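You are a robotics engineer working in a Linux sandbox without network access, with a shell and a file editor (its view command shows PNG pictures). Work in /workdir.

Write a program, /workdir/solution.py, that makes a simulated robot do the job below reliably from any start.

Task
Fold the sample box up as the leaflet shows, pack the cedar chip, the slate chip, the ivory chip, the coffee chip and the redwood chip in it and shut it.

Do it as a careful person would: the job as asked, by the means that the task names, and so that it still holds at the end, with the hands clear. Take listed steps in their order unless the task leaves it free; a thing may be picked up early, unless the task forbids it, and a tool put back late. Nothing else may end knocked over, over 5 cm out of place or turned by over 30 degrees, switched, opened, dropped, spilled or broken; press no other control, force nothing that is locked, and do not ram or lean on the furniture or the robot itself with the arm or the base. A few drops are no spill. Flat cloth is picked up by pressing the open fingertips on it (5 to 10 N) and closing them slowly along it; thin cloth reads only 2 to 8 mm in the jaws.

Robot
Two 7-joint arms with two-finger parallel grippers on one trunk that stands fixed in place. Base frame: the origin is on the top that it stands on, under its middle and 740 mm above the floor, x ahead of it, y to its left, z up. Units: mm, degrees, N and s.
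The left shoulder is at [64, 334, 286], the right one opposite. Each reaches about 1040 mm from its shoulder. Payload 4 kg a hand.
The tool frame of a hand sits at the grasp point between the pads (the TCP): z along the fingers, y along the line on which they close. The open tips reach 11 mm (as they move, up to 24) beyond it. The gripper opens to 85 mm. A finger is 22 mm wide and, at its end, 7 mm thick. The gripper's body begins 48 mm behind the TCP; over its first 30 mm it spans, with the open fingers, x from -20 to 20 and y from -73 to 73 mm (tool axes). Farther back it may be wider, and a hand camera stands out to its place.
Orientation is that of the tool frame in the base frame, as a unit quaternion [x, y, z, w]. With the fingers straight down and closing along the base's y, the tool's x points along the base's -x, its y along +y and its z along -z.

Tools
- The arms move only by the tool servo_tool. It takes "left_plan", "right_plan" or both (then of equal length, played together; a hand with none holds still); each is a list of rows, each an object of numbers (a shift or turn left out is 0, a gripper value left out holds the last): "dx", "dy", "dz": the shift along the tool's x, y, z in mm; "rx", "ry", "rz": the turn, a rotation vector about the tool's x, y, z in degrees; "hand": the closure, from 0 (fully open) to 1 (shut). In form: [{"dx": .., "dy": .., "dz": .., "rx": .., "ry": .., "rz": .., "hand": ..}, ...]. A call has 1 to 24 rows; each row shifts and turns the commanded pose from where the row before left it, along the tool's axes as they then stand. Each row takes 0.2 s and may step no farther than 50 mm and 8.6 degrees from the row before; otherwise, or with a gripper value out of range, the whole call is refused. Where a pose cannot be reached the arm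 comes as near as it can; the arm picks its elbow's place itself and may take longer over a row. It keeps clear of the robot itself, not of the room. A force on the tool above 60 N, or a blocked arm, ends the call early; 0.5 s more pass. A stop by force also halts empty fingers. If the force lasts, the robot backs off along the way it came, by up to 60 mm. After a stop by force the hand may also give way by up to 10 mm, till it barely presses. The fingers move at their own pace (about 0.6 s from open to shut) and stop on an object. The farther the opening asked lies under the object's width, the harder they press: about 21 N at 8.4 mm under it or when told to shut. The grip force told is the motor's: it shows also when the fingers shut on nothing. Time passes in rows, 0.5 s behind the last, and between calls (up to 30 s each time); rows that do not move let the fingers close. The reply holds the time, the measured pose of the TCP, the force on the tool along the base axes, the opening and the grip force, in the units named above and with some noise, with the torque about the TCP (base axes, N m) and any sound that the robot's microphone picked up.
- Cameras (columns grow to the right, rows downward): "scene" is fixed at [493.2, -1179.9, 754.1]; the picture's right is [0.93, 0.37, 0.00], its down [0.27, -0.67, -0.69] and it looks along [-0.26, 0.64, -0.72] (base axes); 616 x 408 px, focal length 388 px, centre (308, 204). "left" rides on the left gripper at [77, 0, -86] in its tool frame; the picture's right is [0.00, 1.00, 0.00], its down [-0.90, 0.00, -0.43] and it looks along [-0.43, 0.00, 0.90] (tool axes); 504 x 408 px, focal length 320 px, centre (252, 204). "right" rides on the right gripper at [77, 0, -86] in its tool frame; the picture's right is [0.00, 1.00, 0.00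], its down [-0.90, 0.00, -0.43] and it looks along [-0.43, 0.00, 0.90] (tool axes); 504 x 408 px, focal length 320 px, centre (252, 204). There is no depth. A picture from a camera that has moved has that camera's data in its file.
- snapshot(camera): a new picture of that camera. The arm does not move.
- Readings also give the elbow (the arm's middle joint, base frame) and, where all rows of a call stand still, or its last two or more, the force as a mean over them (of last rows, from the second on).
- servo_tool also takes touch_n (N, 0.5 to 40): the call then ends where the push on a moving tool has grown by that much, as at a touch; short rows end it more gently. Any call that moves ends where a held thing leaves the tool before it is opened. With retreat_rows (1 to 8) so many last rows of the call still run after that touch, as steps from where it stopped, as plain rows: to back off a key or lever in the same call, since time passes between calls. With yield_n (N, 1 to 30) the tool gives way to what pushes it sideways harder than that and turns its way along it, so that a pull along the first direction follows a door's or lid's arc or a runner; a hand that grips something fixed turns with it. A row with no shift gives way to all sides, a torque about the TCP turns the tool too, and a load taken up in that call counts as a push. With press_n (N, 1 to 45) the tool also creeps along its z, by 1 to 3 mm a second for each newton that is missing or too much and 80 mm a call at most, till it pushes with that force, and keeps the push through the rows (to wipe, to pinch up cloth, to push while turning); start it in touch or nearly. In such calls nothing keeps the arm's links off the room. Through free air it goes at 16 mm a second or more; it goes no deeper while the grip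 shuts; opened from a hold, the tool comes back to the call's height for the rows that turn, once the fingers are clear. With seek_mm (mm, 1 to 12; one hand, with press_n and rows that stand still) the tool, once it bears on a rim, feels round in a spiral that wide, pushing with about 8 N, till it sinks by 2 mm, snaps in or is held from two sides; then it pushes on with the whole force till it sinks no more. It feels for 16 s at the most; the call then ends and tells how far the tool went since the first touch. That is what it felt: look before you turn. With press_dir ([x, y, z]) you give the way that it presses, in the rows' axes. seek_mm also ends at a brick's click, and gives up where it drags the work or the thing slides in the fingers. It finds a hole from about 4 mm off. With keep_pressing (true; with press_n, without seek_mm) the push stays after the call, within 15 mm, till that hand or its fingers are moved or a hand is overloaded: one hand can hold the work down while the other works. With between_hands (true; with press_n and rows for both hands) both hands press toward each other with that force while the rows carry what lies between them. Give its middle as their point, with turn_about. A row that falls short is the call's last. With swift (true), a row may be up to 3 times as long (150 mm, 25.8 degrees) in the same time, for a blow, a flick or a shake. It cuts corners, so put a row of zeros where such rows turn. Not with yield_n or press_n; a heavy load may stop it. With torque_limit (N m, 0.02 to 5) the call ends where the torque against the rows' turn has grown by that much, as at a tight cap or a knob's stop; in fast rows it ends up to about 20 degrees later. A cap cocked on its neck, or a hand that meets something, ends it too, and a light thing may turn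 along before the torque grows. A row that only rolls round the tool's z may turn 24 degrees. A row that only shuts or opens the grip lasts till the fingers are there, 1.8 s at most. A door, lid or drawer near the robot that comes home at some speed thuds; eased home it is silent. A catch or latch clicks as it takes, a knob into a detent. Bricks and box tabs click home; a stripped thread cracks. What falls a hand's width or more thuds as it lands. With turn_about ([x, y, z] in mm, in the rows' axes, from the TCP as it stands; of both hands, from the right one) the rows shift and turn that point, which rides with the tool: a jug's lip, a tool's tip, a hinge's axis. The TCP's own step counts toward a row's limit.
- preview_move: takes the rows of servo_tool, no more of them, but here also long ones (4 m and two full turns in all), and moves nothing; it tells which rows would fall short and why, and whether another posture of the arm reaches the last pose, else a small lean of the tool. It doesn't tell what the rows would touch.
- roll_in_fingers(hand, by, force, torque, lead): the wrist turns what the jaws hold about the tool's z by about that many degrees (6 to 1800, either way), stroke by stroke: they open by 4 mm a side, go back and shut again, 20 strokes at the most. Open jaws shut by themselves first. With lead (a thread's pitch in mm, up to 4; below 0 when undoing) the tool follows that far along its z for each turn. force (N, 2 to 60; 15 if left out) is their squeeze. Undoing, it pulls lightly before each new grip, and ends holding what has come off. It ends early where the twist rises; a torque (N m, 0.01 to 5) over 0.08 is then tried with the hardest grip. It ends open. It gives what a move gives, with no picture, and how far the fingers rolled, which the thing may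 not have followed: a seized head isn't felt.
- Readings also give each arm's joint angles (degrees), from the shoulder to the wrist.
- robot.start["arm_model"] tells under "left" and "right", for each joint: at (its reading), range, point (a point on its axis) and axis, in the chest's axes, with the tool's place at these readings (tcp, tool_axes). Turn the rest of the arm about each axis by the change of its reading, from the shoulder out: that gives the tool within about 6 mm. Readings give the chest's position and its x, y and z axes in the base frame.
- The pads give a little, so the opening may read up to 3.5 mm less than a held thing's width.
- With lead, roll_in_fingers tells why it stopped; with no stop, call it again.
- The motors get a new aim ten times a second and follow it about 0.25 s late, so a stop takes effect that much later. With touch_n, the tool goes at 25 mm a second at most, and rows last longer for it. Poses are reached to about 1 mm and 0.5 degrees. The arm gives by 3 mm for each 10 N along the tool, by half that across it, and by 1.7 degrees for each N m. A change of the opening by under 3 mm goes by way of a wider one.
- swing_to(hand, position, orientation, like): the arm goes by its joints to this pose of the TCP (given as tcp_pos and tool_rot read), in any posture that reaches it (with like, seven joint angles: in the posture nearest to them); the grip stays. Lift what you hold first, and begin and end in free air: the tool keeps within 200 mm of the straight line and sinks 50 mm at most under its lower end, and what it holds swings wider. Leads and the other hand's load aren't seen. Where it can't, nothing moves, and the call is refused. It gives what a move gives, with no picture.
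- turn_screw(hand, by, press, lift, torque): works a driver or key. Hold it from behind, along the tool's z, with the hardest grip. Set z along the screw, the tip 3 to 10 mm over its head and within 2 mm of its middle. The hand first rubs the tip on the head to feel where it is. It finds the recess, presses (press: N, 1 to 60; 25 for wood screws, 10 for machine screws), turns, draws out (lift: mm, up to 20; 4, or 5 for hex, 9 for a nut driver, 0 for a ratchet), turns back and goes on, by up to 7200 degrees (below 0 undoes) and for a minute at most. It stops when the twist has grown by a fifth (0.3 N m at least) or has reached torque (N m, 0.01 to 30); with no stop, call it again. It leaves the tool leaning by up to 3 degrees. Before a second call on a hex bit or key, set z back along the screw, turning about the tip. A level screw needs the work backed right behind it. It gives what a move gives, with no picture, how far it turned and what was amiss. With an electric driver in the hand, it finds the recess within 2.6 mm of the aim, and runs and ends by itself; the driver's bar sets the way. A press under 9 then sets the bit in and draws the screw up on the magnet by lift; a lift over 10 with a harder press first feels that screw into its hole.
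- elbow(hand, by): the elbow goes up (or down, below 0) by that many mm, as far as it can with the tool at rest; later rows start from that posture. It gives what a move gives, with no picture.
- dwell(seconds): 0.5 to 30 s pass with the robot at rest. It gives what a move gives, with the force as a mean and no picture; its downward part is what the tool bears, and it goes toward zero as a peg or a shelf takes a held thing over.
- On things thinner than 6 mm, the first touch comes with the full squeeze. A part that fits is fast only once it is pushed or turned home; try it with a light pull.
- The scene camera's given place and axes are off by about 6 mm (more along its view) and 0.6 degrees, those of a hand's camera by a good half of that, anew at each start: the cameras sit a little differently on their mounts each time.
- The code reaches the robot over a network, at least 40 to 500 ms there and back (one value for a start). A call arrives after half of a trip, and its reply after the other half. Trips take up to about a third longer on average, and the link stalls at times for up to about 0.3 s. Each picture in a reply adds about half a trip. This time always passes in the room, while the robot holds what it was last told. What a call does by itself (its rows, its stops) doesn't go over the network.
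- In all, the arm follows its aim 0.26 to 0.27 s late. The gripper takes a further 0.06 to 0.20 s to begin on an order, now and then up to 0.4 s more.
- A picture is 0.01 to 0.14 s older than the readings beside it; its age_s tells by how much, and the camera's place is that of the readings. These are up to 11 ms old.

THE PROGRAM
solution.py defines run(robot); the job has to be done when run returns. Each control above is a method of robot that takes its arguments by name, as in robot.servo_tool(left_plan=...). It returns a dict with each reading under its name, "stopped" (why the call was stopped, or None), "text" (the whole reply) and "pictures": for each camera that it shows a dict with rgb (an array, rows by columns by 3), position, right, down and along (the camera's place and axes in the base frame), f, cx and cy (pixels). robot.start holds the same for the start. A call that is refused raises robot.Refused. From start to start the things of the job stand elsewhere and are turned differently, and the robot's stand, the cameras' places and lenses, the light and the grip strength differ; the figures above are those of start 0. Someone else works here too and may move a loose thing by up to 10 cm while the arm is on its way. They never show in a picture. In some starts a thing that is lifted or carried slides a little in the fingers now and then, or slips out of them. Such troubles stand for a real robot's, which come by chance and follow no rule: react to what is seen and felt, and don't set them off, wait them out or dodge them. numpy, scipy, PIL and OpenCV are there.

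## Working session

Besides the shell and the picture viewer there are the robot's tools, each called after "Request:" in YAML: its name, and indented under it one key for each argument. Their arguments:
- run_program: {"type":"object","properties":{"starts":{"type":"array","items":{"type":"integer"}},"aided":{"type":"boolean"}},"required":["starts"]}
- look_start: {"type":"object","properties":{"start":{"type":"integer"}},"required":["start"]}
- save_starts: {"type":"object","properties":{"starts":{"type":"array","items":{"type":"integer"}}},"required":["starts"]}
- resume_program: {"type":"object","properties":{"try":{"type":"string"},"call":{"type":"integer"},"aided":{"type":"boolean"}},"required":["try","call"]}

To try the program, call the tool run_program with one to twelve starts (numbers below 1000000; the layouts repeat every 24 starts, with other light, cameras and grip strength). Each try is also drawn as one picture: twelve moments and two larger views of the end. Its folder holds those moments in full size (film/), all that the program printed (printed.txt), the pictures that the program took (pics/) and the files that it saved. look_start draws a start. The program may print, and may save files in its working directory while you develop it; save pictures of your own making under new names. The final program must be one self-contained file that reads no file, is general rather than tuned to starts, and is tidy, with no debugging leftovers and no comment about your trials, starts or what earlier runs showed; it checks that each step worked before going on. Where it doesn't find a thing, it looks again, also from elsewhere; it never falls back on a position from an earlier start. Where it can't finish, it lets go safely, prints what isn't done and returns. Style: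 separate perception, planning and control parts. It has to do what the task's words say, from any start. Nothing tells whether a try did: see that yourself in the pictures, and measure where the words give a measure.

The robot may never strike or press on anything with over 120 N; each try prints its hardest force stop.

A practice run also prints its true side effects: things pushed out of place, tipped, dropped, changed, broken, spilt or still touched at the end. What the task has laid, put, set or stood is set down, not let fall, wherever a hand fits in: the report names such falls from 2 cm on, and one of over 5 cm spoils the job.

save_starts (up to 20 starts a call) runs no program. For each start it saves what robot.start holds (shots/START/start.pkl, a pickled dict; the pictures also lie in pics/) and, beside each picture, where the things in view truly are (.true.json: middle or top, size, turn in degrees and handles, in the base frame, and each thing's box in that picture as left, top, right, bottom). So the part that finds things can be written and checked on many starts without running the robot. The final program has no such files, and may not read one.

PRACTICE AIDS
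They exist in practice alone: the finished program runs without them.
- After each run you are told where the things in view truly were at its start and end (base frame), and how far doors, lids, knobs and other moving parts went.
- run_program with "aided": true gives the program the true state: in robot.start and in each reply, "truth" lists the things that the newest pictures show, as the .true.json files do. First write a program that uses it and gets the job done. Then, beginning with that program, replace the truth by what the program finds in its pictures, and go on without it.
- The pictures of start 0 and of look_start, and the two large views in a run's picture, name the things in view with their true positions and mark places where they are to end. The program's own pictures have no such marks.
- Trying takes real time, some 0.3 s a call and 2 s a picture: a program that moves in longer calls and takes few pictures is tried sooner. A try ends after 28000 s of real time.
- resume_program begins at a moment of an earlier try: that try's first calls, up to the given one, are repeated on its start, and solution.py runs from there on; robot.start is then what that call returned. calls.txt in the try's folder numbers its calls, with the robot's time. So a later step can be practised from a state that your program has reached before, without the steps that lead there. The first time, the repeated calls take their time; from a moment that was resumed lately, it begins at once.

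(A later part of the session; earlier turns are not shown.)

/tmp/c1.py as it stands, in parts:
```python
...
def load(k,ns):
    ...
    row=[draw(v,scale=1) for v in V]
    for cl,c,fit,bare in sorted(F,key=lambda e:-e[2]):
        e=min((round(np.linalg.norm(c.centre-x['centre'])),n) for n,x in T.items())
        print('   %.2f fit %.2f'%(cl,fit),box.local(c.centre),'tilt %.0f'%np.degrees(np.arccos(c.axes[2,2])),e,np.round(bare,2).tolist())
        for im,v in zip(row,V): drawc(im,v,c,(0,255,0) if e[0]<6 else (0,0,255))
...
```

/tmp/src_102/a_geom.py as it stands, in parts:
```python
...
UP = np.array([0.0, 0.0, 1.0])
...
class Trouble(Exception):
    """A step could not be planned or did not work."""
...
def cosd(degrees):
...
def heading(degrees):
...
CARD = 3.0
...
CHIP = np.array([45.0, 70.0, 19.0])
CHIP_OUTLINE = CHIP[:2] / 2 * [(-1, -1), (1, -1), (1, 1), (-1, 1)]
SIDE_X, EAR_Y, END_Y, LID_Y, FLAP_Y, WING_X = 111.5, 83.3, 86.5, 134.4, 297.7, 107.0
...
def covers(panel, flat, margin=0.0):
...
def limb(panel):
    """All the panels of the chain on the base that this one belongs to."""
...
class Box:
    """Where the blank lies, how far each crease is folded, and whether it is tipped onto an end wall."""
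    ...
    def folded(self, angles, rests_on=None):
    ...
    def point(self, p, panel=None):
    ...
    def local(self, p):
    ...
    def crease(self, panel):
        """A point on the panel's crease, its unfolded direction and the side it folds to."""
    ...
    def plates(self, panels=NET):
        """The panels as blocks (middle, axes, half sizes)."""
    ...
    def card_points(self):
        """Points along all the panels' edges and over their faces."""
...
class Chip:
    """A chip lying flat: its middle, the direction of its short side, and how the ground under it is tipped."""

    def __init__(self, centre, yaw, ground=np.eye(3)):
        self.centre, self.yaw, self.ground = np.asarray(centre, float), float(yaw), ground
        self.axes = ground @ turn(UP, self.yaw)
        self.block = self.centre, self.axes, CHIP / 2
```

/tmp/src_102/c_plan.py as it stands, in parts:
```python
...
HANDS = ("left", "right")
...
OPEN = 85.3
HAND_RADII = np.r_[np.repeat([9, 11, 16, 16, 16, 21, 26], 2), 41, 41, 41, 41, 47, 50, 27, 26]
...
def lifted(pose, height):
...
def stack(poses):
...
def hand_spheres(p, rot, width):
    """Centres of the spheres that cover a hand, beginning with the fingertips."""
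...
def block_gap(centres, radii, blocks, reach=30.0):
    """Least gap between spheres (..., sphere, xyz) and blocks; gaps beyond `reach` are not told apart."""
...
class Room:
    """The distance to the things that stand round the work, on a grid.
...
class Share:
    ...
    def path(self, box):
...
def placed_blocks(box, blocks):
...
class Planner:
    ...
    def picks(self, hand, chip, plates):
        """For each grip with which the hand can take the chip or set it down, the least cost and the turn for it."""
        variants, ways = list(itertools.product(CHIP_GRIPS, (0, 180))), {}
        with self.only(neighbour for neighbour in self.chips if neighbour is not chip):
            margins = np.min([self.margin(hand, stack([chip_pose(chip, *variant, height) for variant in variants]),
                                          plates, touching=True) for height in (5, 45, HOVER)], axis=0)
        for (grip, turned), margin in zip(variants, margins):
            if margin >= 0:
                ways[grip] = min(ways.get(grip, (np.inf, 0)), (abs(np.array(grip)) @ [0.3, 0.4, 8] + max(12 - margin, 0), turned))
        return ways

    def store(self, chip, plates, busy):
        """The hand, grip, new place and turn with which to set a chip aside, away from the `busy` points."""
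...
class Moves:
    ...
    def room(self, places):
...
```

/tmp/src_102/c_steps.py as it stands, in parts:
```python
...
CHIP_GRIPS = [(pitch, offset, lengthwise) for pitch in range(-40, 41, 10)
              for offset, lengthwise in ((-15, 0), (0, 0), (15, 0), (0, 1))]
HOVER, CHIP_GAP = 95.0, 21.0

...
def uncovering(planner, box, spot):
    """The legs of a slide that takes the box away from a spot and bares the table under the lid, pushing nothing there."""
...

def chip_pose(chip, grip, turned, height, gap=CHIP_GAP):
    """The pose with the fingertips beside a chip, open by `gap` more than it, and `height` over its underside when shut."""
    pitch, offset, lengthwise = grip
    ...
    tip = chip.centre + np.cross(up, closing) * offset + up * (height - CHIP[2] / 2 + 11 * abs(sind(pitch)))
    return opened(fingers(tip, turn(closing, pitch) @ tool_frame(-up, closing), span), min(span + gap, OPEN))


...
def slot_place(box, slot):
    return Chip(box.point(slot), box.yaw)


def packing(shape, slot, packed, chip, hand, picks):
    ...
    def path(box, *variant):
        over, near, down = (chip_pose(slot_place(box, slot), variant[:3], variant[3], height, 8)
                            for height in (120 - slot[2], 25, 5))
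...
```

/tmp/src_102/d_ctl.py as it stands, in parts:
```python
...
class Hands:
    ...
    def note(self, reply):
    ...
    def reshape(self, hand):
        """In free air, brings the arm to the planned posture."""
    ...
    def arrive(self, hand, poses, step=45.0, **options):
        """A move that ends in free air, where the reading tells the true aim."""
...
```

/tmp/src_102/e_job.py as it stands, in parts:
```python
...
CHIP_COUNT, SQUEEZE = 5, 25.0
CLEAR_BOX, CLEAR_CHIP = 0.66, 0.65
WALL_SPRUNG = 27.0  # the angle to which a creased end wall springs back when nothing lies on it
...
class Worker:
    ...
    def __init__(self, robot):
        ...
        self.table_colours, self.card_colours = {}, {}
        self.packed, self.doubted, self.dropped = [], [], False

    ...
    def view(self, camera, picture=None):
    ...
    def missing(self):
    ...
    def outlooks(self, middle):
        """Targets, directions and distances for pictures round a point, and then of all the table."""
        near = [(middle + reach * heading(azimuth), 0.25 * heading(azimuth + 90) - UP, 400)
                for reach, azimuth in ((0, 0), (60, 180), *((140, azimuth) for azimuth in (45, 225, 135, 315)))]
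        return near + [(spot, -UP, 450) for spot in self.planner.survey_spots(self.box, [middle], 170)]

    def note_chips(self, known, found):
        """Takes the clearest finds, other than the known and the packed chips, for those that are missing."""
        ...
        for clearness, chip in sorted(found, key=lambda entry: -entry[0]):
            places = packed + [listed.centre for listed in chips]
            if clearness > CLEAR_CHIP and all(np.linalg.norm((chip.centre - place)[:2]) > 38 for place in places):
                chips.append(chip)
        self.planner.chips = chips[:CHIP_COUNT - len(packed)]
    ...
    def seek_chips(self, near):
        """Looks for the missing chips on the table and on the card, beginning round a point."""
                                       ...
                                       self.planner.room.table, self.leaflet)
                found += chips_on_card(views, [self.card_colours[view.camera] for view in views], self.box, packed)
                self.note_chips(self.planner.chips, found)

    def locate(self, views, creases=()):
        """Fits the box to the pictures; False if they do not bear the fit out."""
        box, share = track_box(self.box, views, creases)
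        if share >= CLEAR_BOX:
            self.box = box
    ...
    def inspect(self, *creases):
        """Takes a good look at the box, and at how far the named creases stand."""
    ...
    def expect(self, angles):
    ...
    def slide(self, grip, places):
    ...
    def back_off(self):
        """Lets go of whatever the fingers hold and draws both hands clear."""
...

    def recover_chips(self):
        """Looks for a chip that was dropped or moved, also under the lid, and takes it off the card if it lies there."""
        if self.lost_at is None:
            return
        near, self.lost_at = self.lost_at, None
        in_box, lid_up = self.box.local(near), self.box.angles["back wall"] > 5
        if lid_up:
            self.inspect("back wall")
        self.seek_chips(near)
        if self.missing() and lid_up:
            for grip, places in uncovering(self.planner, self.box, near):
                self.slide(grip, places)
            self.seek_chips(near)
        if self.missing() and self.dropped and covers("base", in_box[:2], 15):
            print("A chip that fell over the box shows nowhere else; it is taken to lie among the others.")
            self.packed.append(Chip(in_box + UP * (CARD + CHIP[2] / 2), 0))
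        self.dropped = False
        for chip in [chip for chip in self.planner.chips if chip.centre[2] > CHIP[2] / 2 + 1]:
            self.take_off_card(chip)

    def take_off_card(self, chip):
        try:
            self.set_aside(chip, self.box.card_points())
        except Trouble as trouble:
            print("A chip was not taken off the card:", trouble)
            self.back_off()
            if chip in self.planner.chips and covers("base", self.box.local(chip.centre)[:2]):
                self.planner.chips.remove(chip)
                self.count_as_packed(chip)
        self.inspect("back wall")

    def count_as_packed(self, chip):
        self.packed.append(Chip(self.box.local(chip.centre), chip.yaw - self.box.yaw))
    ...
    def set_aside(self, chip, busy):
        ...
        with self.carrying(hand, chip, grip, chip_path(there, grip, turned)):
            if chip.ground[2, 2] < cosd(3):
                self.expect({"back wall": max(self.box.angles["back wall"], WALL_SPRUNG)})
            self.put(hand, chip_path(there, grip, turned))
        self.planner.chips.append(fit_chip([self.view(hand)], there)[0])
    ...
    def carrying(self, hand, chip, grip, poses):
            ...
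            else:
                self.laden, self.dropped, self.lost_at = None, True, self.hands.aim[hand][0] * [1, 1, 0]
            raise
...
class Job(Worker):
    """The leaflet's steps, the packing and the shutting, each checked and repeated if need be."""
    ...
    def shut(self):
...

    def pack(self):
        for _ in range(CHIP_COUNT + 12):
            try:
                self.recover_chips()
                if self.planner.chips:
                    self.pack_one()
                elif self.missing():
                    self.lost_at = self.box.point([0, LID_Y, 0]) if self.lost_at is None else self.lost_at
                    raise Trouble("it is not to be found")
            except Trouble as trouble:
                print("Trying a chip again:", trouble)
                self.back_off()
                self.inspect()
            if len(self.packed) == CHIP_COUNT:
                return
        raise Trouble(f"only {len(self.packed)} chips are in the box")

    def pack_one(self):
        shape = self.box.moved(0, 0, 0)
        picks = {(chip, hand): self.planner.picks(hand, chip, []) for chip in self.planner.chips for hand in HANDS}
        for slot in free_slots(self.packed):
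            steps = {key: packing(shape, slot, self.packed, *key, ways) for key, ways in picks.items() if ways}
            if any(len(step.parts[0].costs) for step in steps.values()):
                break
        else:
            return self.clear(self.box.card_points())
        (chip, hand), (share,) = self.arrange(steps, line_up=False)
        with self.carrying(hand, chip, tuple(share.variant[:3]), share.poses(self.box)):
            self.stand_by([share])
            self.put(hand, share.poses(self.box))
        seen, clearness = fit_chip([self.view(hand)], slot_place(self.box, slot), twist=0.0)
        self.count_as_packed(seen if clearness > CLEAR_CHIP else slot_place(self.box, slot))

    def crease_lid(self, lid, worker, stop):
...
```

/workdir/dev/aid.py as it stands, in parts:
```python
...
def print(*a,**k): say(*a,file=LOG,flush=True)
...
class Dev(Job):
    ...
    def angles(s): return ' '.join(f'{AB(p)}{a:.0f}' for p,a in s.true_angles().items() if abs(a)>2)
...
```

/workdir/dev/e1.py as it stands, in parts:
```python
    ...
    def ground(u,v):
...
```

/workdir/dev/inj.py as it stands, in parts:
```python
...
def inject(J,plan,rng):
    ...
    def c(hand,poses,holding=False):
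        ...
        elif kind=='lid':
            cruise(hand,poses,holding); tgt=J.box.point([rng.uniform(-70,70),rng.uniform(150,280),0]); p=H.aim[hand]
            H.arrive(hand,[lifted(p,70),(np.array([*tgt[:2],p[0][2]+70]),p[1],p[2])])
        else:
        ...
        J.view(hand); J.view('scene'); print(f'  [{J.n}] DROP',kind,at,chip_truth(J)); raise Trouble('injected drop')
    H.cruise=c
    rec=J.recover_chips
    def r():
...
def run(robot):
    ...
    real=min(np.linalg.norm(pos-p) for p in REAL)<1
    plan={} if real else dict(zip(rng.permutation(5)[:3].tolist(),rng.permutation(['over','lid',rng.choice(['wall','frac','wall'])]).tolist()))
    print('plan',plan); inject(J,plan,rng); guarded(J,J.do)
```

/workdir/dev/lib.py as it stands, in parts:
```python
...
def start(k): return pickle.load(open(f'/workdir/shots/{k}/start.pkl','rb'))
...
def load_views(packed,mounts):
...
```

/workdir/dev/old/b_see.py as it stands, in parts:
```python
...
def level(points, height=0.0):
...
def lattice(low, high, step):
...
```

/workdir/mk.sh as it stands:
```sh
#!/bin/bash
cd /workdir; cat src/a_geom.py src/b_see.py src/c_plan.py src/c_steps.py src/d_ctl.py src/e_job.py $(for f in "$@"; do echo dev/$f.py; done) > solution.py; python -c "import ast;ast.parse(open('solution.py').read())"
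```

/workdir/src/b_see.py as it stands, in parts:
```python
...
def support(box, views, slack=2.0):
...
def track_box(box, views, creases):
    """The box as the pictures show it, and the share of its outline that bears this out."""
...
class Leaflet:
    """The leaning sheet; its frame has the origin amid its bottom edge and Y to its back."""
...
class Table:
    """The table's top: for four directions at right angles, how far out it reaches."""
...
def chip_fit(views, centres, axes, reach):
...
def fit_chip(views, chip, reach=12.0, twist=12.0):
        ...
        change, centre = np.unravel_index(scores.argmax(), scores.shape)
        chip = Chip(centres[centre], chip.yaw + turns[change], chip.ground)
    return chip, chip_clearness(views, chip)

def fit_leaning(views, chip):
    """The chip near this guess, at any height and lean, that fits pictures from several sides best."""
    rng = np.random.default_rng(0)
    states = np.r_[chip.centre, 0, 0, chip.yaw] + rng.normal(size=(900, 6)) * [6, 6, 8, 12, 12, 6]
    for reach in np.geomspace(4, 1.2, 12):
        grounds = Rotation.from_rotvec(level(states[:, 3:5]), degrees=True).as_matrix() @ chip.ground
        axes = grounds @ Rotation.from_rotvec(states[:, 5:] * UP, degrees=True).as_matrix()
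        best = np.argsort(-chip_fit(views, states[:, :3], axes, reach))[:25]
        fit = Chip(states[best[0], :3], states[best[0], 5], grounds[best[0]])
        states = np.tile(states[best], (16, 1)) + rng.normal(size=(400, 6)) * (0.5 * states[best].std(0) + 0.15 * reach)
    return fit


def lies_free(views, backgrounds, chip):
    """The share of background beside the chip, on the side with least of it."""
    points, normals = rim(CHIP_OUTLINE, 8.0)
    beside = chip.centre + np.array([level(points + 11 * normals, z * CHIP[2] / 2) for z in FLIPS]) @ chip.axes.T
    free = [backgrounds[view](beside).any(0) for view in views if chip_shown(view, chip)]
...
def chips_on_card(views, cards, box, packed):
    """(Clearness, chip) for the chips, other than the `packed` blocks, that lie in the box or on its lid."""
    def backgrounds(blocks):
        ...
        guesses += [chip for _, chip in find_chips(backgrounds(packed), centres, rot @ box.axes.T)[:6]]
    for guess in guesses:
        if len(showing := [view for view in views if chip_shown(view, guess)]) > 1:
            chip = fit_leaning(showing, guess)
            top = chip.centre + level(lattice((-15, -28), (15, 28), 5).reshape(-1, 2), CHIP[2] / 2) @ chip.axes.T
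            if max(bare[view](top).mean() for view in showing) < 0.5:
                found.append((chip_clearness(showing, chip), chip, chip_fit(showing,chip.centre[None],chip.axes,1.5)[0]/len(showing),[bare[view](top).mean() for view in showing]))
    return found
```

View /workdir/pics/a.png

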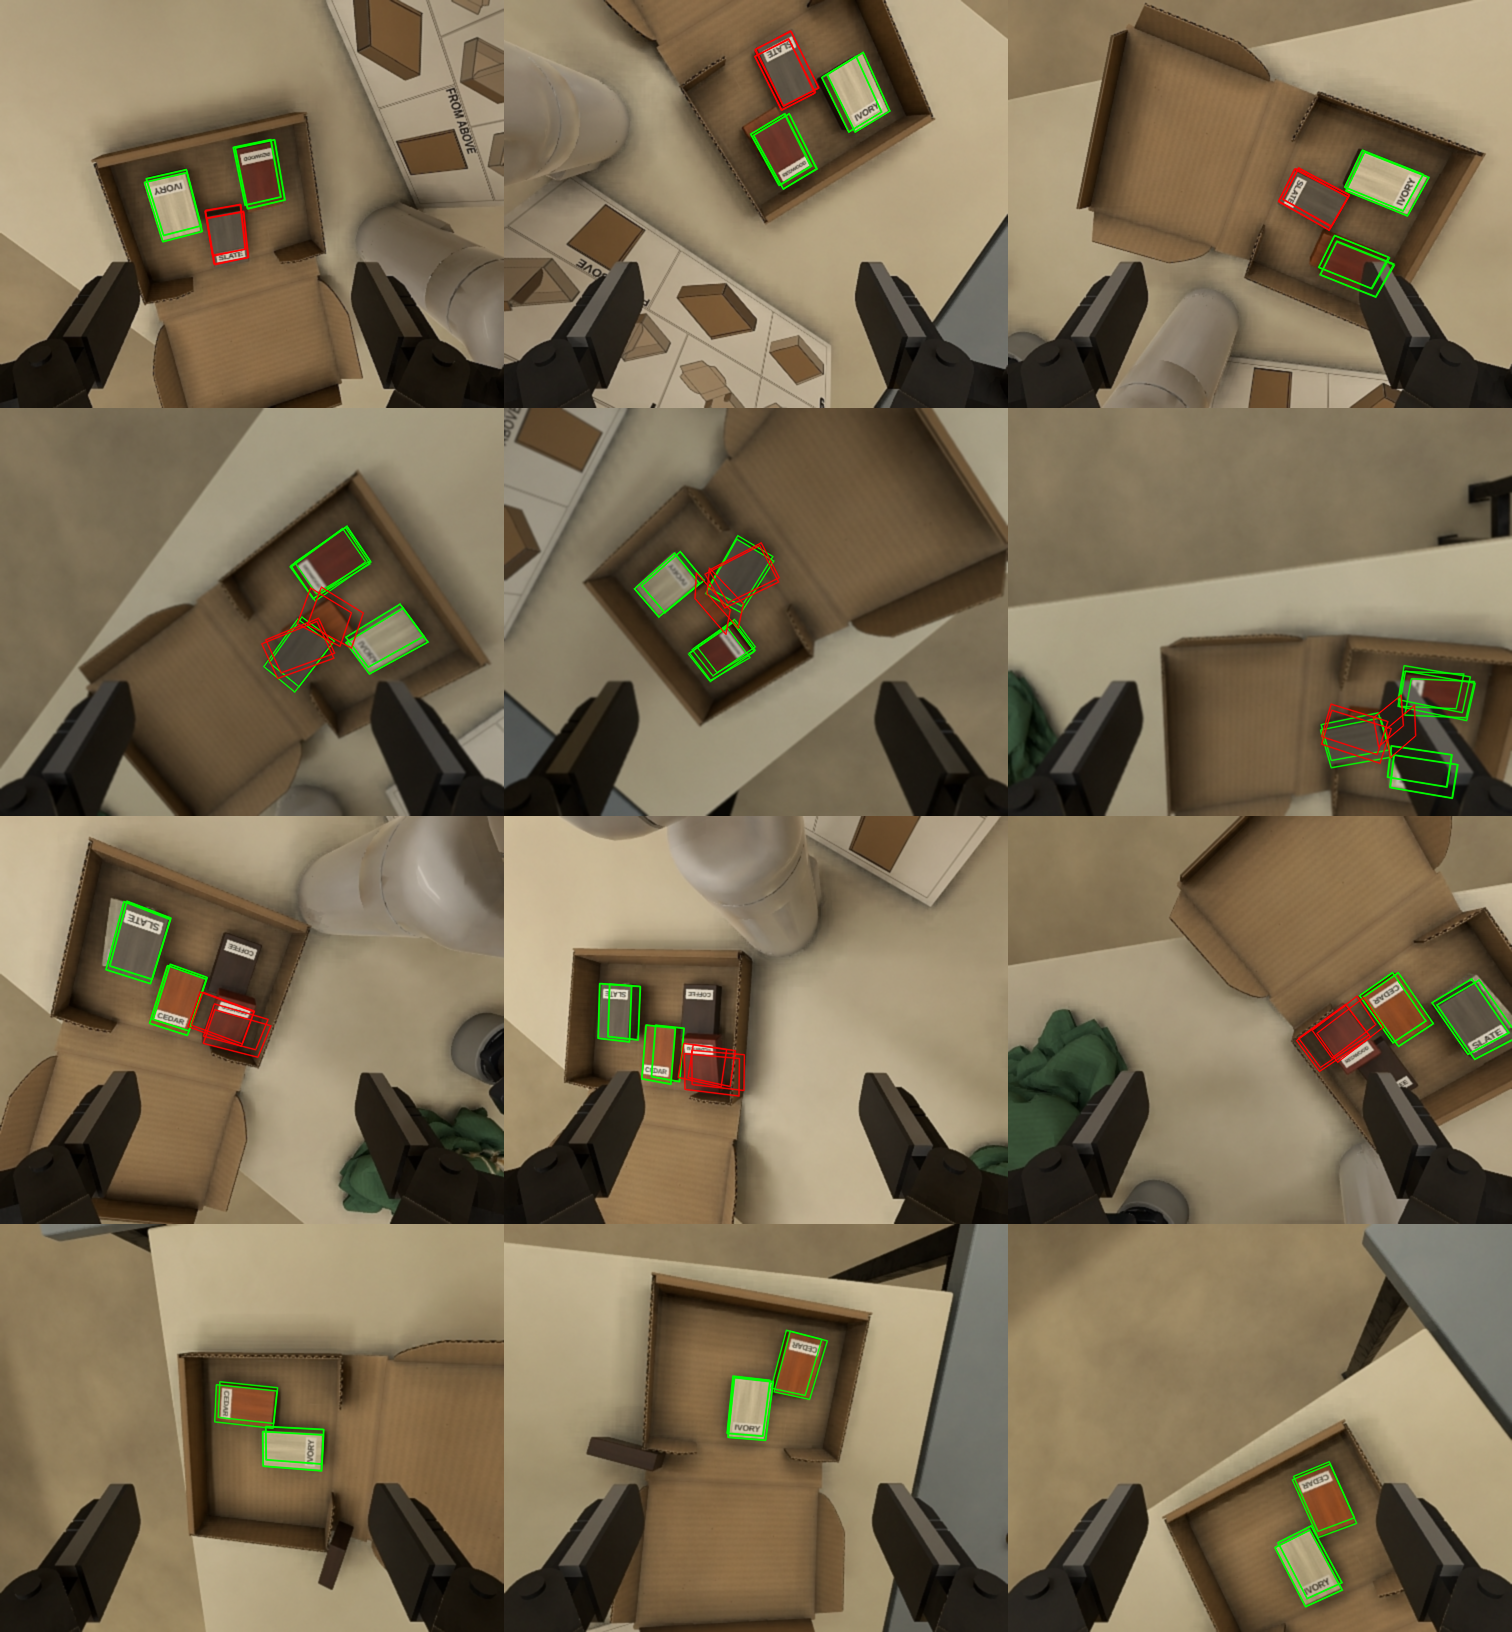

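```bash
cd /workdir && python - <<'E'
s=open('src/b_see.py').read()
a=s.index("def fit_leaning("); b=s.index("def lies_free(")
s=s[:a]+'''def fit_leaning(views, chip):
    """How well a chip near this guess, at any height and lean, fits pictures from several sides at best, and that chip."""
    rng = np.random.default_rng(0)
    states = np.r_[chip.centre, 0, 0, chip.yaw] + rng.normal(size=(1500, 6)) * [9, 9, 8, 12, 12, 10]
    for reach in np.geomspace(4, 1.2, 12):
        grounds = Rotation.from_rotvec(level(states[:, 3:5]), degrees=True).as_matrix() @ chip.ground
        axes = grounds @ Rotation.from_rotvec(states[:, 5:] * UP, degrees=True).as_matrix()
        sunk = np.maximum(abs(axes[:, 2]) @ CHIP / 2 - states[:, 2], 0)
        scores = (chip_fit(views, states[:, :3], axes, reach) / len(views) - 0.03 * sunk
                  - 0.04 * np.tanh(np.linalg.norm(states[:, 3:5], axis=1) / 8))
        best = np.argsort(-scores)[:25]
        fit = scores[best[0]], Chip(states[best[0], :3], states[best[0], 5], grounds[best[0]])
        states = np.tile(states[best], (16, 1)) + rng.normal(size=(400, 6)) * (0.5 * states[best].std(0) + 0.15 * reach)
    return fit


'''+s[b:]
a=s.index("    for guess in guesses:\n        if len(showing")
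s=s[:a]+'''    for guess in guesses:
        if len(showing := [view for view in views if chip_shown(view, guess)]) > 1:
            score, chip = max((fit_leaning(showing, Chip(guess.centre, guess.yaw + twist, guess.ground)) for twist in (0, 90)),
                              key=lambda fit: fit[0])
            top = chip.centre + level(lattice((-15, -28), (15, 28), 5).reshape(-1, 2), CHIP[2] / 2) @ chip.axes.T
            if np.mean([bare[view](top) for view in showing]) < 0.2:
                found.append((min(score, chip_clearness(showing, chip)), chip))
    return found
'''
open('src/b_see.py','w').write(s)
s=open('/tmp/c1.py').read()
s=s.replace("for cl,c,fit,bare in sorted(F,key=lambda e:-e[2]):","for cl,c in sorted(F,key=lambda e:-e[0]):").replace("'   %.2f fit %.2f'%(cl,fit)","'   %.2f'%cl").replace(",np.round(bare,2).tolist())",")")
open('/tmp/c1.py','w').write(s)
E
timeout 500 python /tmp/c1.py | cut -c1-200
cat > /tmp/t1.py <<'E'
import os; os.environ['OPENBLAS_NUM_THREADS']='1'
exec(open('/workdir/dev/lib.py').read())
for k,ns in ((19,(513,516,519)),(11,(561,568,578)),(5,(563,)),(7,(619,620,621,622,623)),(17,range(629,637)),(9,range(861,873))):
  for n in ns:
    f=f'/workdir/runs/102_start{k}/loc{n:04d}.pkl'
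    if not os.path.exists(f): continue
    S=pickle.load(open(f,'rb')); V=load_views(S['views'],S['mounts']); b=Box(*S['box']); t=S['T']['sample box']; out=[]; t0=time.time()
    for hyp in (b,b.folded({},'back wall'),b.folded({'back wall':8})):
        r,sh=track_box(hyp,V,('back wall',)); out.append('%.2f sup%.0f bw%.0f %s'%(sh,support(r,V),r.angles['back wall'],(r.point([0,0,1.5])-t['centre']).round()))
    print(k,n,len(V),'true bw',S['T']['sample box back wall']['now'],'z',t['centre'][2],out,'%.0fs'%(time.time()-t0))
E
timeout 500 python /tmp/t1.py
```

```text
== 5 [764] 3 3.0s {'ced': ([-53.0, -19.0, 13.0], 0), 'sla': ([1.0, 44.0, 13.0], 0), 'ivo': ([52.0, -19.0, 32.0], 0), 'cof': ([52.0, -17.0, 13.0], 0), 'red': ([-51.0, -31.0, 32.0], 0)} [array([ 1.3, 44
   1.00 [ 51.6 -18.3  32.1] tilt 0 (0, 'ivo')
   1.00 [-50.5 -30.4  31. ] tilt 2 (1, 'red')
   1.00 [ 51.8 -18.2  31.8] tilt 0 (0, 'ivo')
   1.00 [-50.3 -30.4  31.3] tilt 2 (1, 'red')
   0.91 [ 0.6 44.3 12.6] tilt 2 (0, 'sla')
   0.88 [ 0.1 37.6 12.4] tilt 1 (7, 'sla')
== 9 [772] 3 2.8s {'ced': ([-2.0, 39.0, 13.0], 0), 'sla': ([-6.0, 68.0, 32.0], 180), 'ivo': ([-52.0, -18.0, 13.0], 0), 'red': ([54.0, -18.0, 13.0], 0)} [array([-0.9, 38.6, 12.5]), array([-51.7, -17. ,
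   1.00 [ 54.3 -18.3  13.2] tilt 4 (1, 'red')
   1.00 [-51.6 -17.6  15.8] tilt 4 (3, 'ivo')
   1.00 [-51.6 -18.2  15.2] tilt 3 (2, 'ivo')
   1.00 [ 54.  -18.4  13.1] tilt 4 (1, 'red')
   0.91 [-6.3 67.7 32.8] tilt 0 (1, 'sla')
   0.88 [-6.6 67.6 33.6] tilt 3 (2, 'sla')
   0.36 [-1.1 38.1 14.9] tilt 4 (2, 'ced')
== 11 [728] 3 2.7s {'ced': ([-0.0, 39.0, 13.0], 0), 'sla': ([54.0, -10.0, 32.0], 0), 'ivo': ([66.0, -12.0, 13.0], 0), 'cof': ([-51.0, -17.0, 13.0], 0), 'red': ([-64.0, 45.0, 23.0], 18)} [array([-1. , 
   1.00 [-1.4 39.6 12.7] tilt 7 (1, 'ced')
   1.00 [54.9 -9.4 30.4] tilt 5 (2, 'sla')
   1.00 [-0.6 39.8 12.7] tilt 1 (1, 'ced')
   0.96 [54.5 -9.5 31.9] tilt 3 (1, 'sla')
   0.96 [-64.7  44.1  17.9] tilt 1 (5, 'red')
   0.95 [-64.3  44.4  19.2] tilt 1 (4, 'red')
== 14 [747] 3 2.9s {'ced': ([-52.0, -22.0, 13.0], 0), 'ivo': ([-1.0, 36.0, 13.0], 0), 'cof': ([129.0, 95.0, 30.0], 75)} [array([-0.9, 35.8, 12.5])]
   1.00 [-52.6 -21.9  13.4] tilt 5 (0, 'ced')
   1.00 [-1.4 35.  12.8] tilt 2 (1, 'ivo')
   1.00 [-1.5 34.9 13.4] tilt 2 (1, 'ivo')
== 0 [727, 751, 774] 3 3.5s {'ced': ([55.0, -21.0, 13.0], 0), 'sla': ([1.0, 41.0, 13.0], 0), 'ivo': ([52.0, -20.0, 32.0], 0), 'cof': ([-52.0, -20.0, 13.0], 0), 'red': ([37.0, 70.0, 25.0], 28)} [array(
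   1.00 [-48.5 -20.   21.9] tilt 16 (10, 'cof')
   0.97 [-49.7 -19.6  20.1] tilt 16 (7, 'cof')
   0.87 [35.1 70.5 24. ] tilt 6 (2, 'red')
   0.87 [35.3 70.1 25.2] tilt 6 (1, 'red')
   0.86 [35.4 70.1 25. ] tilt 7 (1, 'red')
   0.81 [ 2.  34.7 20.9] tilt 18 (10, 'sla')
   0.81 [ 1.8 35.1 20.6] tilt 18 (10, 'sla')
   0.69 [ 50.8 -18.8  28.8] tilt 13 (4, 'ivo')
   0.69 [ 50.8 -18.3  27.7] tilt 13 (5, 'ivo')
== 3 [1003] 3 2.7s {'ced': ([-1.0, 40.0, 13.0], 0), 'sla': ([-53.0, -17.0, 13.0], 0), 'ivo': ([52.0, -16.0, 32.0], 0), 'red': ([55.0, -15.0, 13.0], 0)} [array([-0.2, 39.5, 12.5]), array([-52.4, -16.4,
   1.00 [-0.5 40.2 12.2] tilt 3 (1, 'ced')
   1.00 [-0.6 40.  12. ] tilt 3 (1, 'ced')
   0.98 [ 52.2 -14.7  31.6] tilt 1 (1, 'ivo')
== 14 [563] 3 1.4s {'cof': ([120.0, 97.0, 32.0], 75)} []
   0.15 [126.4   3.   35.1] tilt 6 (94, 'cof')
19 513 2 true bw 27.0 z 41.0 ['0.61 sup22 bw4 [ -0.   3. -40.]', '0.95 sup251 bw24 [ 0. -0. -4.]', '0.61 sup23 bw4 [ -1.   3. -40.]'] 6s
19 516 3 true bw 27.0 z 41.0 ['0.53 sup28 bw4 [  1.   3. -40.]', '0.97 sup356 bw27 [ 0. -0. -1.]', '0.53 sup28 bw4 [  1.   3. -40.]'] 11s
19 519 4 true bw 27.0 z 41.0 ['0.54 sup44 bw5 [  0.   5. -40.]', '0.97 sup472 bw27 [-0. -0. -1.]', '0.54 sup44 bw5 [  0.   5. -40.]'] 16s
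11 561 2 true bw 14.0 z 21.0 ['0.77 sup81 bw-0 [ -4.   6. -20.]', '0.99 sup170 bw13 [-2. -0.  0.]', '0.77 sup81 bw-0 [ -4.   6. -20.]'] 9s
11 568 3 true bw 14.0 z 21.0 ['0.83 sup191 bw-1 [  2.   3. -20.]', '0.99 sup323 bw13 [-2.  1. -1.]', '0.83 sup191 bw-1 [  2.   3. -20.]'] 11s
11 578 2 true bw 14.0 z 21.0 ['0.71 sup41 bw-1 [ -2.   6. -20.]', '0.98 sup162 bw13 [-2.  1. -0.]', '0.71 sup41 bw-1 [ -2.   6. -20.]'] 9s
5 563 2 true bw 15.2 z 23.0 ['0.75 sup56 bw-1 [  4.   3. -22.]', '0.94 sup163 bw14 [ 0.  0. -1.]', '0.75 sup56 bw-1 [  4.   3. -22.]'] 9s
7 619 2 true bw 3.9 z 2.0 ['1.00 sup189 bw2 [ 1. -1. -0.]', '0.99 sup177 bw-1 [ 1. -1. -2.]', '1.00 sup189 bw2 [ 1. -1. -0.]'] 4s
7 623 2 true bw 3.9 z 2.0 ['1.00 sup172 bw2 [ 0. -1. -0.]', '0.99 sup168 bw-0 [-0. -1. -1.]', '1.00 sup172 bw2 [ 0. -1. -0.]'] 4s
17 632 2 true bw 2.7 z 2.0 ['0.99 sup183 bw0 [-0. -1. -0.]', '0.99 sup183 bw-1 [-0. -1. -3.]', '0.99 sup183 bw0 [-0. -1. -0.]'] 4s
17 636 2 true bw 2.7 z 2.0 ['0.99 sup170 bw0 [ 2.  2. -0.]', '0.98 sup160 bw-2 [ 2.  1. -3.]', '0.99 sup170 bw0 [ 2.  2. -0.]'] 4s
9 866 2 true bw 2.9 z 2.0 ['0.93 sup142 bw-0 [-1. -1. -0.]', '0.92 sup142 bw-0 [-1. -1. -1.]', '0.93 sup142 bw-0 [-1. -1. -0.]'] 4s
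9 872 2 true bw 2.9 z 2.0 ['0.95 sup139 bw0 [-1. -1. -0.]', '0.95 sup137 bw-0 [-1. -1. -1.]', '0.95 sup139 bw0 [-1. -1. -0.]'] 4s
```

```bash
cd /workdir && python - <<'E'
def sub(f,pairs):
    s=open(f).read()
    for a,b in pairs:
        assert s.count(a)==1,(f,a,s.count(a)); s=s.replace(a,b)
    open(f,'w').write(s)
sub('src/a_geom.py',[('''    """A chip lying flat: its middle, the direction of its short side, and how the ground under it is tipped."""

    def __init__(self, centre, yaw, ground=np.eye(3)):
        self.centre, self.yaw, self.ground = np.asarray(centre, float), float(yaw), ground
''','''    """A chip: its middle, the direction of its short side, how it leans, and by how much the fingers may open round it."""

    def __init__(self, centre, yaw, ground=np.eye(3), gap=21.0):
        self.centre, self.yaw, self.ground, self.gap = np.asarray(centre, float), float(yaw), ground, gap
''')])
sub('src/b_see.py',[("chip = Chip(centres[centre], chip.yaw + turns[change], chip.ground)","chip = Chip(centres[centre], chip.yaw + turns[change], chip.ground, chip.gap)"),
 ("sunk = np.maximum(abs(axes[:, 2]) @ CHIP / 2 - states[:, 2], 0)","sunk = np.maximum(CARD + abs(axes[:, 2]) @ CHIP / 2 - states[:, 2], 0)"),
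 ('''for the chips, other than the `packed` blocks, that lie in the box or on its lid."""''','''for the chips that lie in the box, maybe on the `packed` blocks, or on its lid."""''')])
sub('src/c_steps.py',[("HOVER, CHIP_GAP = 95.0, 21.0","HOVER, NARROW = 95.0, 8.0"),
 ("def chip_pose(chip, grip, turned, height, gap=CHIP_GAP):","def chip_pose(chip, grip, turned, height):"),
 ("The pose with the fingertips beside a chip, open by `gap` more than it, and `height` over its underside when shut.","The pose with the open fingertips beside a chip, `height` over its underside once they are shut."),
 ("min(span + gap, OPEN)","min(span + chip.gap, OPEN)"),
 ("return Chip(box.point(slot), box.yaw)","return Chip(box.point(slot), box.yaw, gap=NARROW)"),
 ("variant[:3], variant[3], height, 8)","variant[:3], variant[3], height)")])
sub('src/c_plan.py',[('''        for (grip, turned), margin in zip(variants, margins):
            if margin >= 0:
''','''        tips = block_gap(hand_spheres(*stack([chip_pose(chip, *variant, 14) for variant in variants])), HAND_RADII, plates)
        for (grip, turned), margin, gap in zip(variants, margins, tips):
            if margin >= 0 and gap >= 1:
''')])
s=open('src/e_job.py').read()
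a=s.index("    def recover_chips(self):"); b=s.index("    def count_as_packed")
s=s[:a]+'''    def recover_chips(self):
        """Looks for a chip that was dropped or moved, also under the lid, and takes it off the card if it lies there."""
        if self.lost_at is None:
            return
        near, self.lost_at = self.lost_at, None
        if self.box.angles["back wall"]:
            self.inspect("back wall")
        self.seek_chips(near)
        if self.missing() and self.box.angles["back wall"] > 5 and self.box.rests_on == "base":
            for grip, places in uncovering(self.planner, self.box, near):
                self.slide(grip, places)
            self.seek_chips(near)
        for chip in [chip for chip in self.planner.chips if chip.centre[2] > CHIP[2] / 2 + 1]:
            self.take_off_card(chip)

    def take_off_card(self, chip):
        """Sets a chip aside that lies in the box or on its lid; one that cannot be got out of the box stays packed."""
        for gap in np.linspace(chip.gap, NARROW, 3):
            chip.gap = gap
            if sum(len(self.planner.picks(hand, chip, self.plates())) for hand in HANDS) > 2:
                break
        try:
            self.set_aside(chip, self.box.card_points())
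        except Trouble as trouble:
            print("A chip was not taken off the card:", trouble)
            self.back_off()
            if chip in self.planner.chips and covers("base", self.box.local(chip.centre)[:2]):
                self.planner.chips.remove(chip)
                self.count_as_packed(chip)
        self.inspect("back wall")

'''+s[b:]
a=s.index("    def pack(self):"); b=s.index("    def pack_one(self):")
s=s[:a]+'''    def pack(self):
        searched = recreased = False
        for _ in range(3 * CHIP_COUNT + 6):
            try:
                self.recover_chips()
                if self.box.angles["back wall"] < 12 and not (recreased or self.missing()):
                    recreased = True
                    self.recrease()
                elif self.planner.chips:
                    self.pack_one()
                elif not self.missing():
                    return
                elif self.lost_at is None:
                    if searched:
                        break
                    searched, self.lost_at = True, self.box.point([0, END_Y / 2, 0])
            except Trouble as trouble:
                print("Trying a chip again:", trouble)
                self.back_off()
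                if self.lost_at is None:
                    self.inspect("back wall")
        raise Trouble(f"only {len(self.packed)} chips are in the box")

    def recrease(self):
        """Empties the box and creases its back wall anew, when a falling chip has flattened that."""
        for chip in self.packed[::-1]:
            self.packed.remove(chip)
            self.planner.chips.append(Chip(self.box.point(chip.centre), chip.yaw + self.box.yaw))
            self.take_off_card(self.planner.chips[-1])
        if not self.packed:
            self.crease(("back wall",), tilting, self.tilt, 15)

'''+s[b:]
open('src/e_job.py','w').write(s)
sub('src/e_job.py',[("self.packed, self.doubted, self.dropped = [], [], False","self.packed, self.doubted = [], []"),
 ("self.laden, self.dropped, self.lost_at = None, True, self.hands.aim[hand][0] * [1, 1, 0]","self.laden, self.lost_at = None, self.hands.aim[hand][0] * [1, 1, 0]"),
 ('''            if chip.ground[2, 2] < cosd(3):
                self.expect({"back wall": max(self.box.angles["back wall"], WALL_SPRUNG)})
''','''            if self.box.angles["back wall"] and any(covers(panel, self.box.local(chip.centre)[:2]) for panel in limb("lid")):
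                self.box = self.box.folded({"back wall": max(self.box.angles["back wall"], WALL_SPRUNG)}, "base")
'''),
 ('''        near = [(middle + reach * heading(azimuth), 0.25 * heading(azimuth + 90) - UP, 400)
                for reach, azimuth in ((0, 0), (60, 180), *((140, azimuth) for azimuth in (45, 225, 135, 315)))]
''','''        near = [(middle, 0.35 * heading(azimuth) - UP, 380) for azimuth in (0, 120, 240)]
        near += [(middle + 140 * heading(azimuth), 0.25 * heading(azimuth + 90) - UP, 400) for azimuth in (45, 135, 225, 315)]
'''),
 ('''            places = packed + [listed.centre for listed in chips]
            if clearness > CLEAR_CHIP and all(np.linalg.norm((chip.centre - place)[:2]) > 38 for place in places):
''','''            apart = chip.centre - np.reshape(packed + [listed.centre for listed in chips], (-1, 3))
            if clearness > CLEAR_CHIP and np.all((np.linalg.norm(apart[:, :2], axis=1) > 38) | (apart[:, 2] > 13)):
'''),
 ('''                found += chips_on_card(views, [self.card_colours[view.camera] for view in views], self.box, packed)
''','''                if len(views) == 3:
                    found += chips_on_card(views, [self.card_colours[view.camera] for view in views], self.box, packed)
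'''),
 ('''        """Fits the box to the pictures; False if they do not bear the fit out."""
        box, share = track_box(self.box, views, creases)
''','''        """Fits the box, which a lost chip on its lid may have tipped, to the pictures; False if they do not bear it out."""
        footings = ("base", "back wall") if self.missing() and "back wall" in creases else (self.box.rests_on,)
        box, share = max((track_box(self.box.folded({}, footing), views, creases) for footing in footings),
                         key=lambda fit: fit[1] + 0.05 * (fit[0].rests_on == "base"))
''')])
E
grep -n "def block_gap" -A12 src/c_plan.py; grep -n "def hand_spheres" -B22 -A12 src/c_plan.py; grep -n "dropped\|CHIP_GAP" src/*.py
```

```text
59:def block_gap(centres, radii, blocks, reach=30.0):
60-    """Least gap between spheres (..., sphere, xyz) and blocks; gaps beyond `reach` are not told apart."""
61-    radii = np.broadcast_to(radii, centres.shape[:-1])
62-    gaps = np.full(radii.shape, reach)
63-    low = centres[..., 2] - radii < reach + max((middle[2] + abs(axes[2]) @ half for middle, axes, half in blocks), default=0)
64-    near, least = centres[low], np.inf
65-    for middle, axes, half in blocks:
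66-        outside = np.maximum(abs((near - middle) @ axes) - half, 0)
67-        least = np.minimum(least, np.einsum("ij,ij->i", outside, outside))
68-    gaps[low] = np.minimum(np.sqrt(least) - radii[low], reach)
69-    return gaps.min(-1)
70-
71-
25-
26-
27-def shifted(pose, shift):
28-    return pose[0] + shift, *pose[1:]
29-
30-
31-def lifted(pose, height):
32-    return shifted(pose, UP * height)
33-
34-
35-def opened(pose, width):
36-    return pose[0], pose[1], width
37-
38-
39-def stack(poses):
40-    return tuple(np.array(part) for part in zip(*poses))
41-
42-
43-def batches(array, size):
44-    return np.array_split(array, len(array) // size + 1)
45-
46-
47:def hand_spheres(p, rot, width):
48-    """Centres of the spheres that cover a hand, beginning with the fingertips."""
49-    width = np.asarray(width, float)
50-    y, tip, k = width / 2, tip_reach(width), width / OPEN
51-    finger = [(0, y + 4, tip - 9), (0, y + 6, tip - 26), (0, y + 18, tip - 49), (0, 36 + 26 * k, -42 - 13 * k),
52-              (0, 47 + 10 * k, -60 - 20 * k), (0, 18, -68), (58, 18, -152)]
53-    own = [(x, sign * y, z) for x, y, z in finger for sign in (1, -1)]
54-    own += [(0, 0, z) for z in (-120, -155, -190, -225, -265, -WRIST)] + [(-43, 0, -103), (80, 0, -100)]
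55-    own = np.stack([value + 0 * width for centre in own for value in centre], -1).reshape(*width.shape, -1, 3)
56-    return p[..., None, :] + own @ np.swapaxes(rot, -1, -2)
57-
58-
59-def block_gap(centres, radii, blocks, reach=30.0):
src/e_job.py:328:        """Looks for a chip that was dropped or moved, also under the lid, and takes it off the card if it lies there."""
```

```bash
cd /workdir && sed -i 's/if margin >= 0 and gap >= 1:/if margin >= 0 and gap >= -3:/' src/c_plan.py && grep -n "HAND_RADII =" src/c_plan.py; grep -h -A1 "pack_one" runs/09[59]_start*/log.txt | grep -o "bw[0-9-]*" | sort | uniq -c; cat > /tmp/c2.py <<'E'
exec(open('/tmp/c1.py').read().split("if __name__")[0])
for _f in ('d_ctl','e_job'): exec(compile(open(f'/workdir/src/{_f}.py').read(),_f,'exec'))
for k,ns in ((5,[764]),(9,[772]),(11,[728]),(14,[747]),(0,[727,751,774]),(9,[685]),(11,[666]),(7,[625]),(17,[638])):
    S,V=load(k,ns)
    class R: start=start(k)
    J=Job(R); J.box=Box(*S['box']); J.packed=[Chip(*c) for c in S['packed']]; J.planner.chips=[Chip(*c) for c in S['known']]
    Rm=pickle.load(open(f'runs/102_start{k}/room.pkl','rb')); r=J.planner.room=Room(J.planner.feet,Leaflet(Rm['leaflet'][0][:2],Rm['leaflet'][1]),Table(*Rm['room'][2:])); r.field,r.flat_field=Rm['room'][:2]
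    n=len(J.planner.chips)
    if len(V)==3: J.note_chips(J.planner.chips,chips_on_card(V,[S['cards'][v.camera] for v in V],J.box,placed_blocks(J.box,[c.block for c in J.packed])))
    else:
        J.note_chips(J.planner.chips,[(1,Chip(x['centre'],x['yaw'])) for m,x in S['T'].items() if 'chip' in m and x['centre'][2]>11])
    for c in J.planner.chips[n:]:
        out=[]
        for gap in (21,14.5,8):
            c.gap=gap; out.append([len(J.planner.picks(h,c,J.plates())) for h in HANDS])
            if sum(out[-1])>2: break
        try: st=J.planner.store(c,J.plates(),J.box.card_points())[:2]
        except Trouble as e: st=e
        print(k,ns,J.box.local(c.centre),out,st)
    print('   unpack',end=' '); J.planner.chips=J.planner.chips[:n]
    for c in J.packed[::-1]:
        J.packed.remove(c); c=Chip(J.box.point(c.centre),c.yaw+J.box.yaw,gap=8); print([len(J.planner.picks(h,c,J.plates())) for h in HANDS],end=' ')
    print()
E
timeout 500 python /tmp/c2.py
```

```text
12:HAND_RADII = np.r_[np.repeat([9, 11, 16, 16, 16, 21, 26], 2), 41, 41, 41, 41, 47, 50, 27, 26]
5 [764] [-50.6 -30.5  30.9] [[6, 19]] ('right', (-20, 0, 0))
   unpack [0, 32] [0, 18] [0, 0] [2, 14] 
9 [772] [-6.3 67.7 32.8] [[4, 24]] ('right', (10, 0, 0))
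   unpack [0, 6] [0, 16] [2, 27] 
11 [728] [-64.2  44.4  18.8] [[26, 10]] ('left', (0, 0, 0))
   unpack [4, 26] [0, 0] [0, 0] [4, 14] 
14 [747] [-52.6 -22.   14.3] [[0, 19]] ('right', (0, 0, 0))
   unpack [1, 31] 
0 [727, 751, 774] [-47.3 -20.5  26.9] [[0, 29]] ('right', (0, 0, 0))
   unpack [0, 33] [0, 0] [0, 0] [0, 31] 
9 [685] [ 54.1 -17.4  13. ] [[0, 0], [0, 0], [0, 6]] ('right', (10, 0, 0))
   unpack [0, 16] [2, 27] 
11 [666] [ 66.  -12.1  13. ] [[0, 0], [0, 0], [0, 0]] there is no place to set a chip aside
   unpack [0, 0] [4, 14] 
7 [625] [ 24.8 213.6  17. ] [[5, 30]] ('right', (-10, 0, 0))
   unpack [2, 8] [0, 15] 
17 [638] [-29.4 179.8  14. ] [[36, 0]] ('left', (0, 0, 0))
   unpack [11, 0] [15, 0] [28, 0] 
```

```bash
cd /workdir && python - <<'E'
def sub(f,pairs):
    s=open(f).read()
    for a,b in pairs:
        assert s.count(a)==1,(f,a,s.count(a)); s=s.replace(a,b)
    open(f,'w').write(s)
sub('src/c_plan.py',[('''        """For each grip with which the hand can take the chip or set it down, the least cost and the turn for it."""
        variants, ways = list(itertools.product(CHIP_GRIPS, (0, 180))), {}
''','''        """For each grip with which the hand can take the chip or set it down, the least cost and the turn for it.

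        Where the chip lies so tight that the fingers open narrowly, they may brush the card.
        """
        variants, ways = list(itertools.product(CHIP_GRIPS, (0, 180))), {}
        plates = [(middle, axes, half - 0.45 * (WIDE - chip.gap)) for middle, axes, half in plates]
'''),("if margin >= 0 and gap >= -3:","if min(margin, gap) >= 0:")])
sub('src/c_steps.py',[("HOVER, NARROW = 95.0, 8.0","HOVER = 95.0")])
sub('src/a_geom.py',[("gap=21.0):","gap=WIDE):"),("CHIP_OUTLINE = CHIP","WIDE, NARROW = 21.0, 8.0  # how much wider than a chip the fingers open for it\nCHIP_OUTLINE = CHIP")])
sub('src/e_job.py',[("np.linspace(chip.gap, NARROW, 3)","np.linspace(WIDE, NARROW, 3)")])
E
timeout 500 python /tmp/c2.py; grep -h -B1 "pack_one" runs/09[59]_start*/log.txt | grep -o " bw[0-9-]*" | sort | uniq -c; (timeout 250 python dev/fake.py 5 14 2>&1 | head -5)
```

```text
5 [764] [-50.6 -30.5  30.9] [[6, 19]] ('right', (-20, 0, 0))
   unpack [0, 32] [0, 28] [6, 12] [4, 16] 
9 [772] [-6.3 67.7 32.8] [[4, 24]] ('right', (10, 0, 0))
   unpack [0, 32] [2, 25] [3, 28] 
11 [728] [-64.2  44.4  18.8] [[0, 0], [24, 11]] ('left', (0, 0, 0))
   unpack [4, 26] [2, 15] [32, 8] [4, 17] 
14 [747] [-52.6 -22.   14.3] [[0, 19]] ('right', (0, 0, 0))
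   unpack [1, 34] 
0 [727, 751, 774] [-47.3 -20.5  26.9] [[0, 27]] ('right', (0, 0, 0))
   unpack [0, 33] [0, 31] [0, 29] [0, 32] 
9 [685] [ 54.1 -17.4  13. ] [[0, 0], [0, 21]] ('right', (10, 0, 0))
   unpack [2, 25] [3, 28] 
11 [666] [ 66.  -12.1  13. ] [[0, 0], [2, 3]] ('right', (-10, 0, 1))
   unpack [32, 8] [4, 17] 
7 [625] [ 24.8 213.6  17. ] [[5, 30]] ('right', (-10, 0, 0))
   unpack [2, 11] [0, 16] 
17 [638] [-29.4 179.8  14. ] [[36, 0]] ('left', (0, 0, 0))
   unpack [14, 0] [24, 0] [31, 0] 
      5  bw15
     15  bw16
     20  bw17
     12  bw21
      8  bw23
     39  bw24
14 ok legs 9 aside 0 worst [(15, 'rs'), (20, 'rlw'), (24, 'ls')] t 27 notes 0
5 ok legs 10 aside 0 worst [(26, 'rs'), (29, 'rfe'), (34, 'ls')] t 32 notes 0
```

```bash
cd /workdir && sed -i 's/if self.box.angles\["back wall"\] < 12 and not (recreased/if self.box.angles["back wall"] < 11 and not (recreased/' src/e_job.py && python - <<'E'
s=open('dev/inj.py').read()
s=s.replace("H.arrive(hand,[lifted(p,70),(np.array([*tgt[:2],p[0][2]+70]),p[1],p[2])])","up=rng.uniform(15,60); H.arrive(hand,[lifted(p,up),(np.array([*tgt[:2],p[0][2]+up]),p[1],p[2])])")
s=s.replace("rng.uniform(150,280)","rng.uniform(150,250)")
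s=s.replace("plan={} if real else dict(zip(rng.permutation(5)[:3].tolist(),rng.permutation(['over','lid',rng.choice(['wall','frac','wall'])]).tolist()))",
"plan={int(rng.integers(3)):'lid',int(rng.integers(3,5)):str(rng.choice(['over','wall']))} if rng.random()<.6 else {int(rng.integers(1,3)):'over',int(rng.integers(3,5)):'wall'}")
s=s.replace("    H.cruise=c\n","""    H.cruise=c; note=H.note
    def lim(rep):
        if J.n>960: raise RuntimeError('too long')
        return note(rep)
    H.note=lim
""")
open('dev/inj.py','w').write(s)
E
./mk.sh aid inj; cp -r src /tmp/src_103
```

```text
(no output)
```

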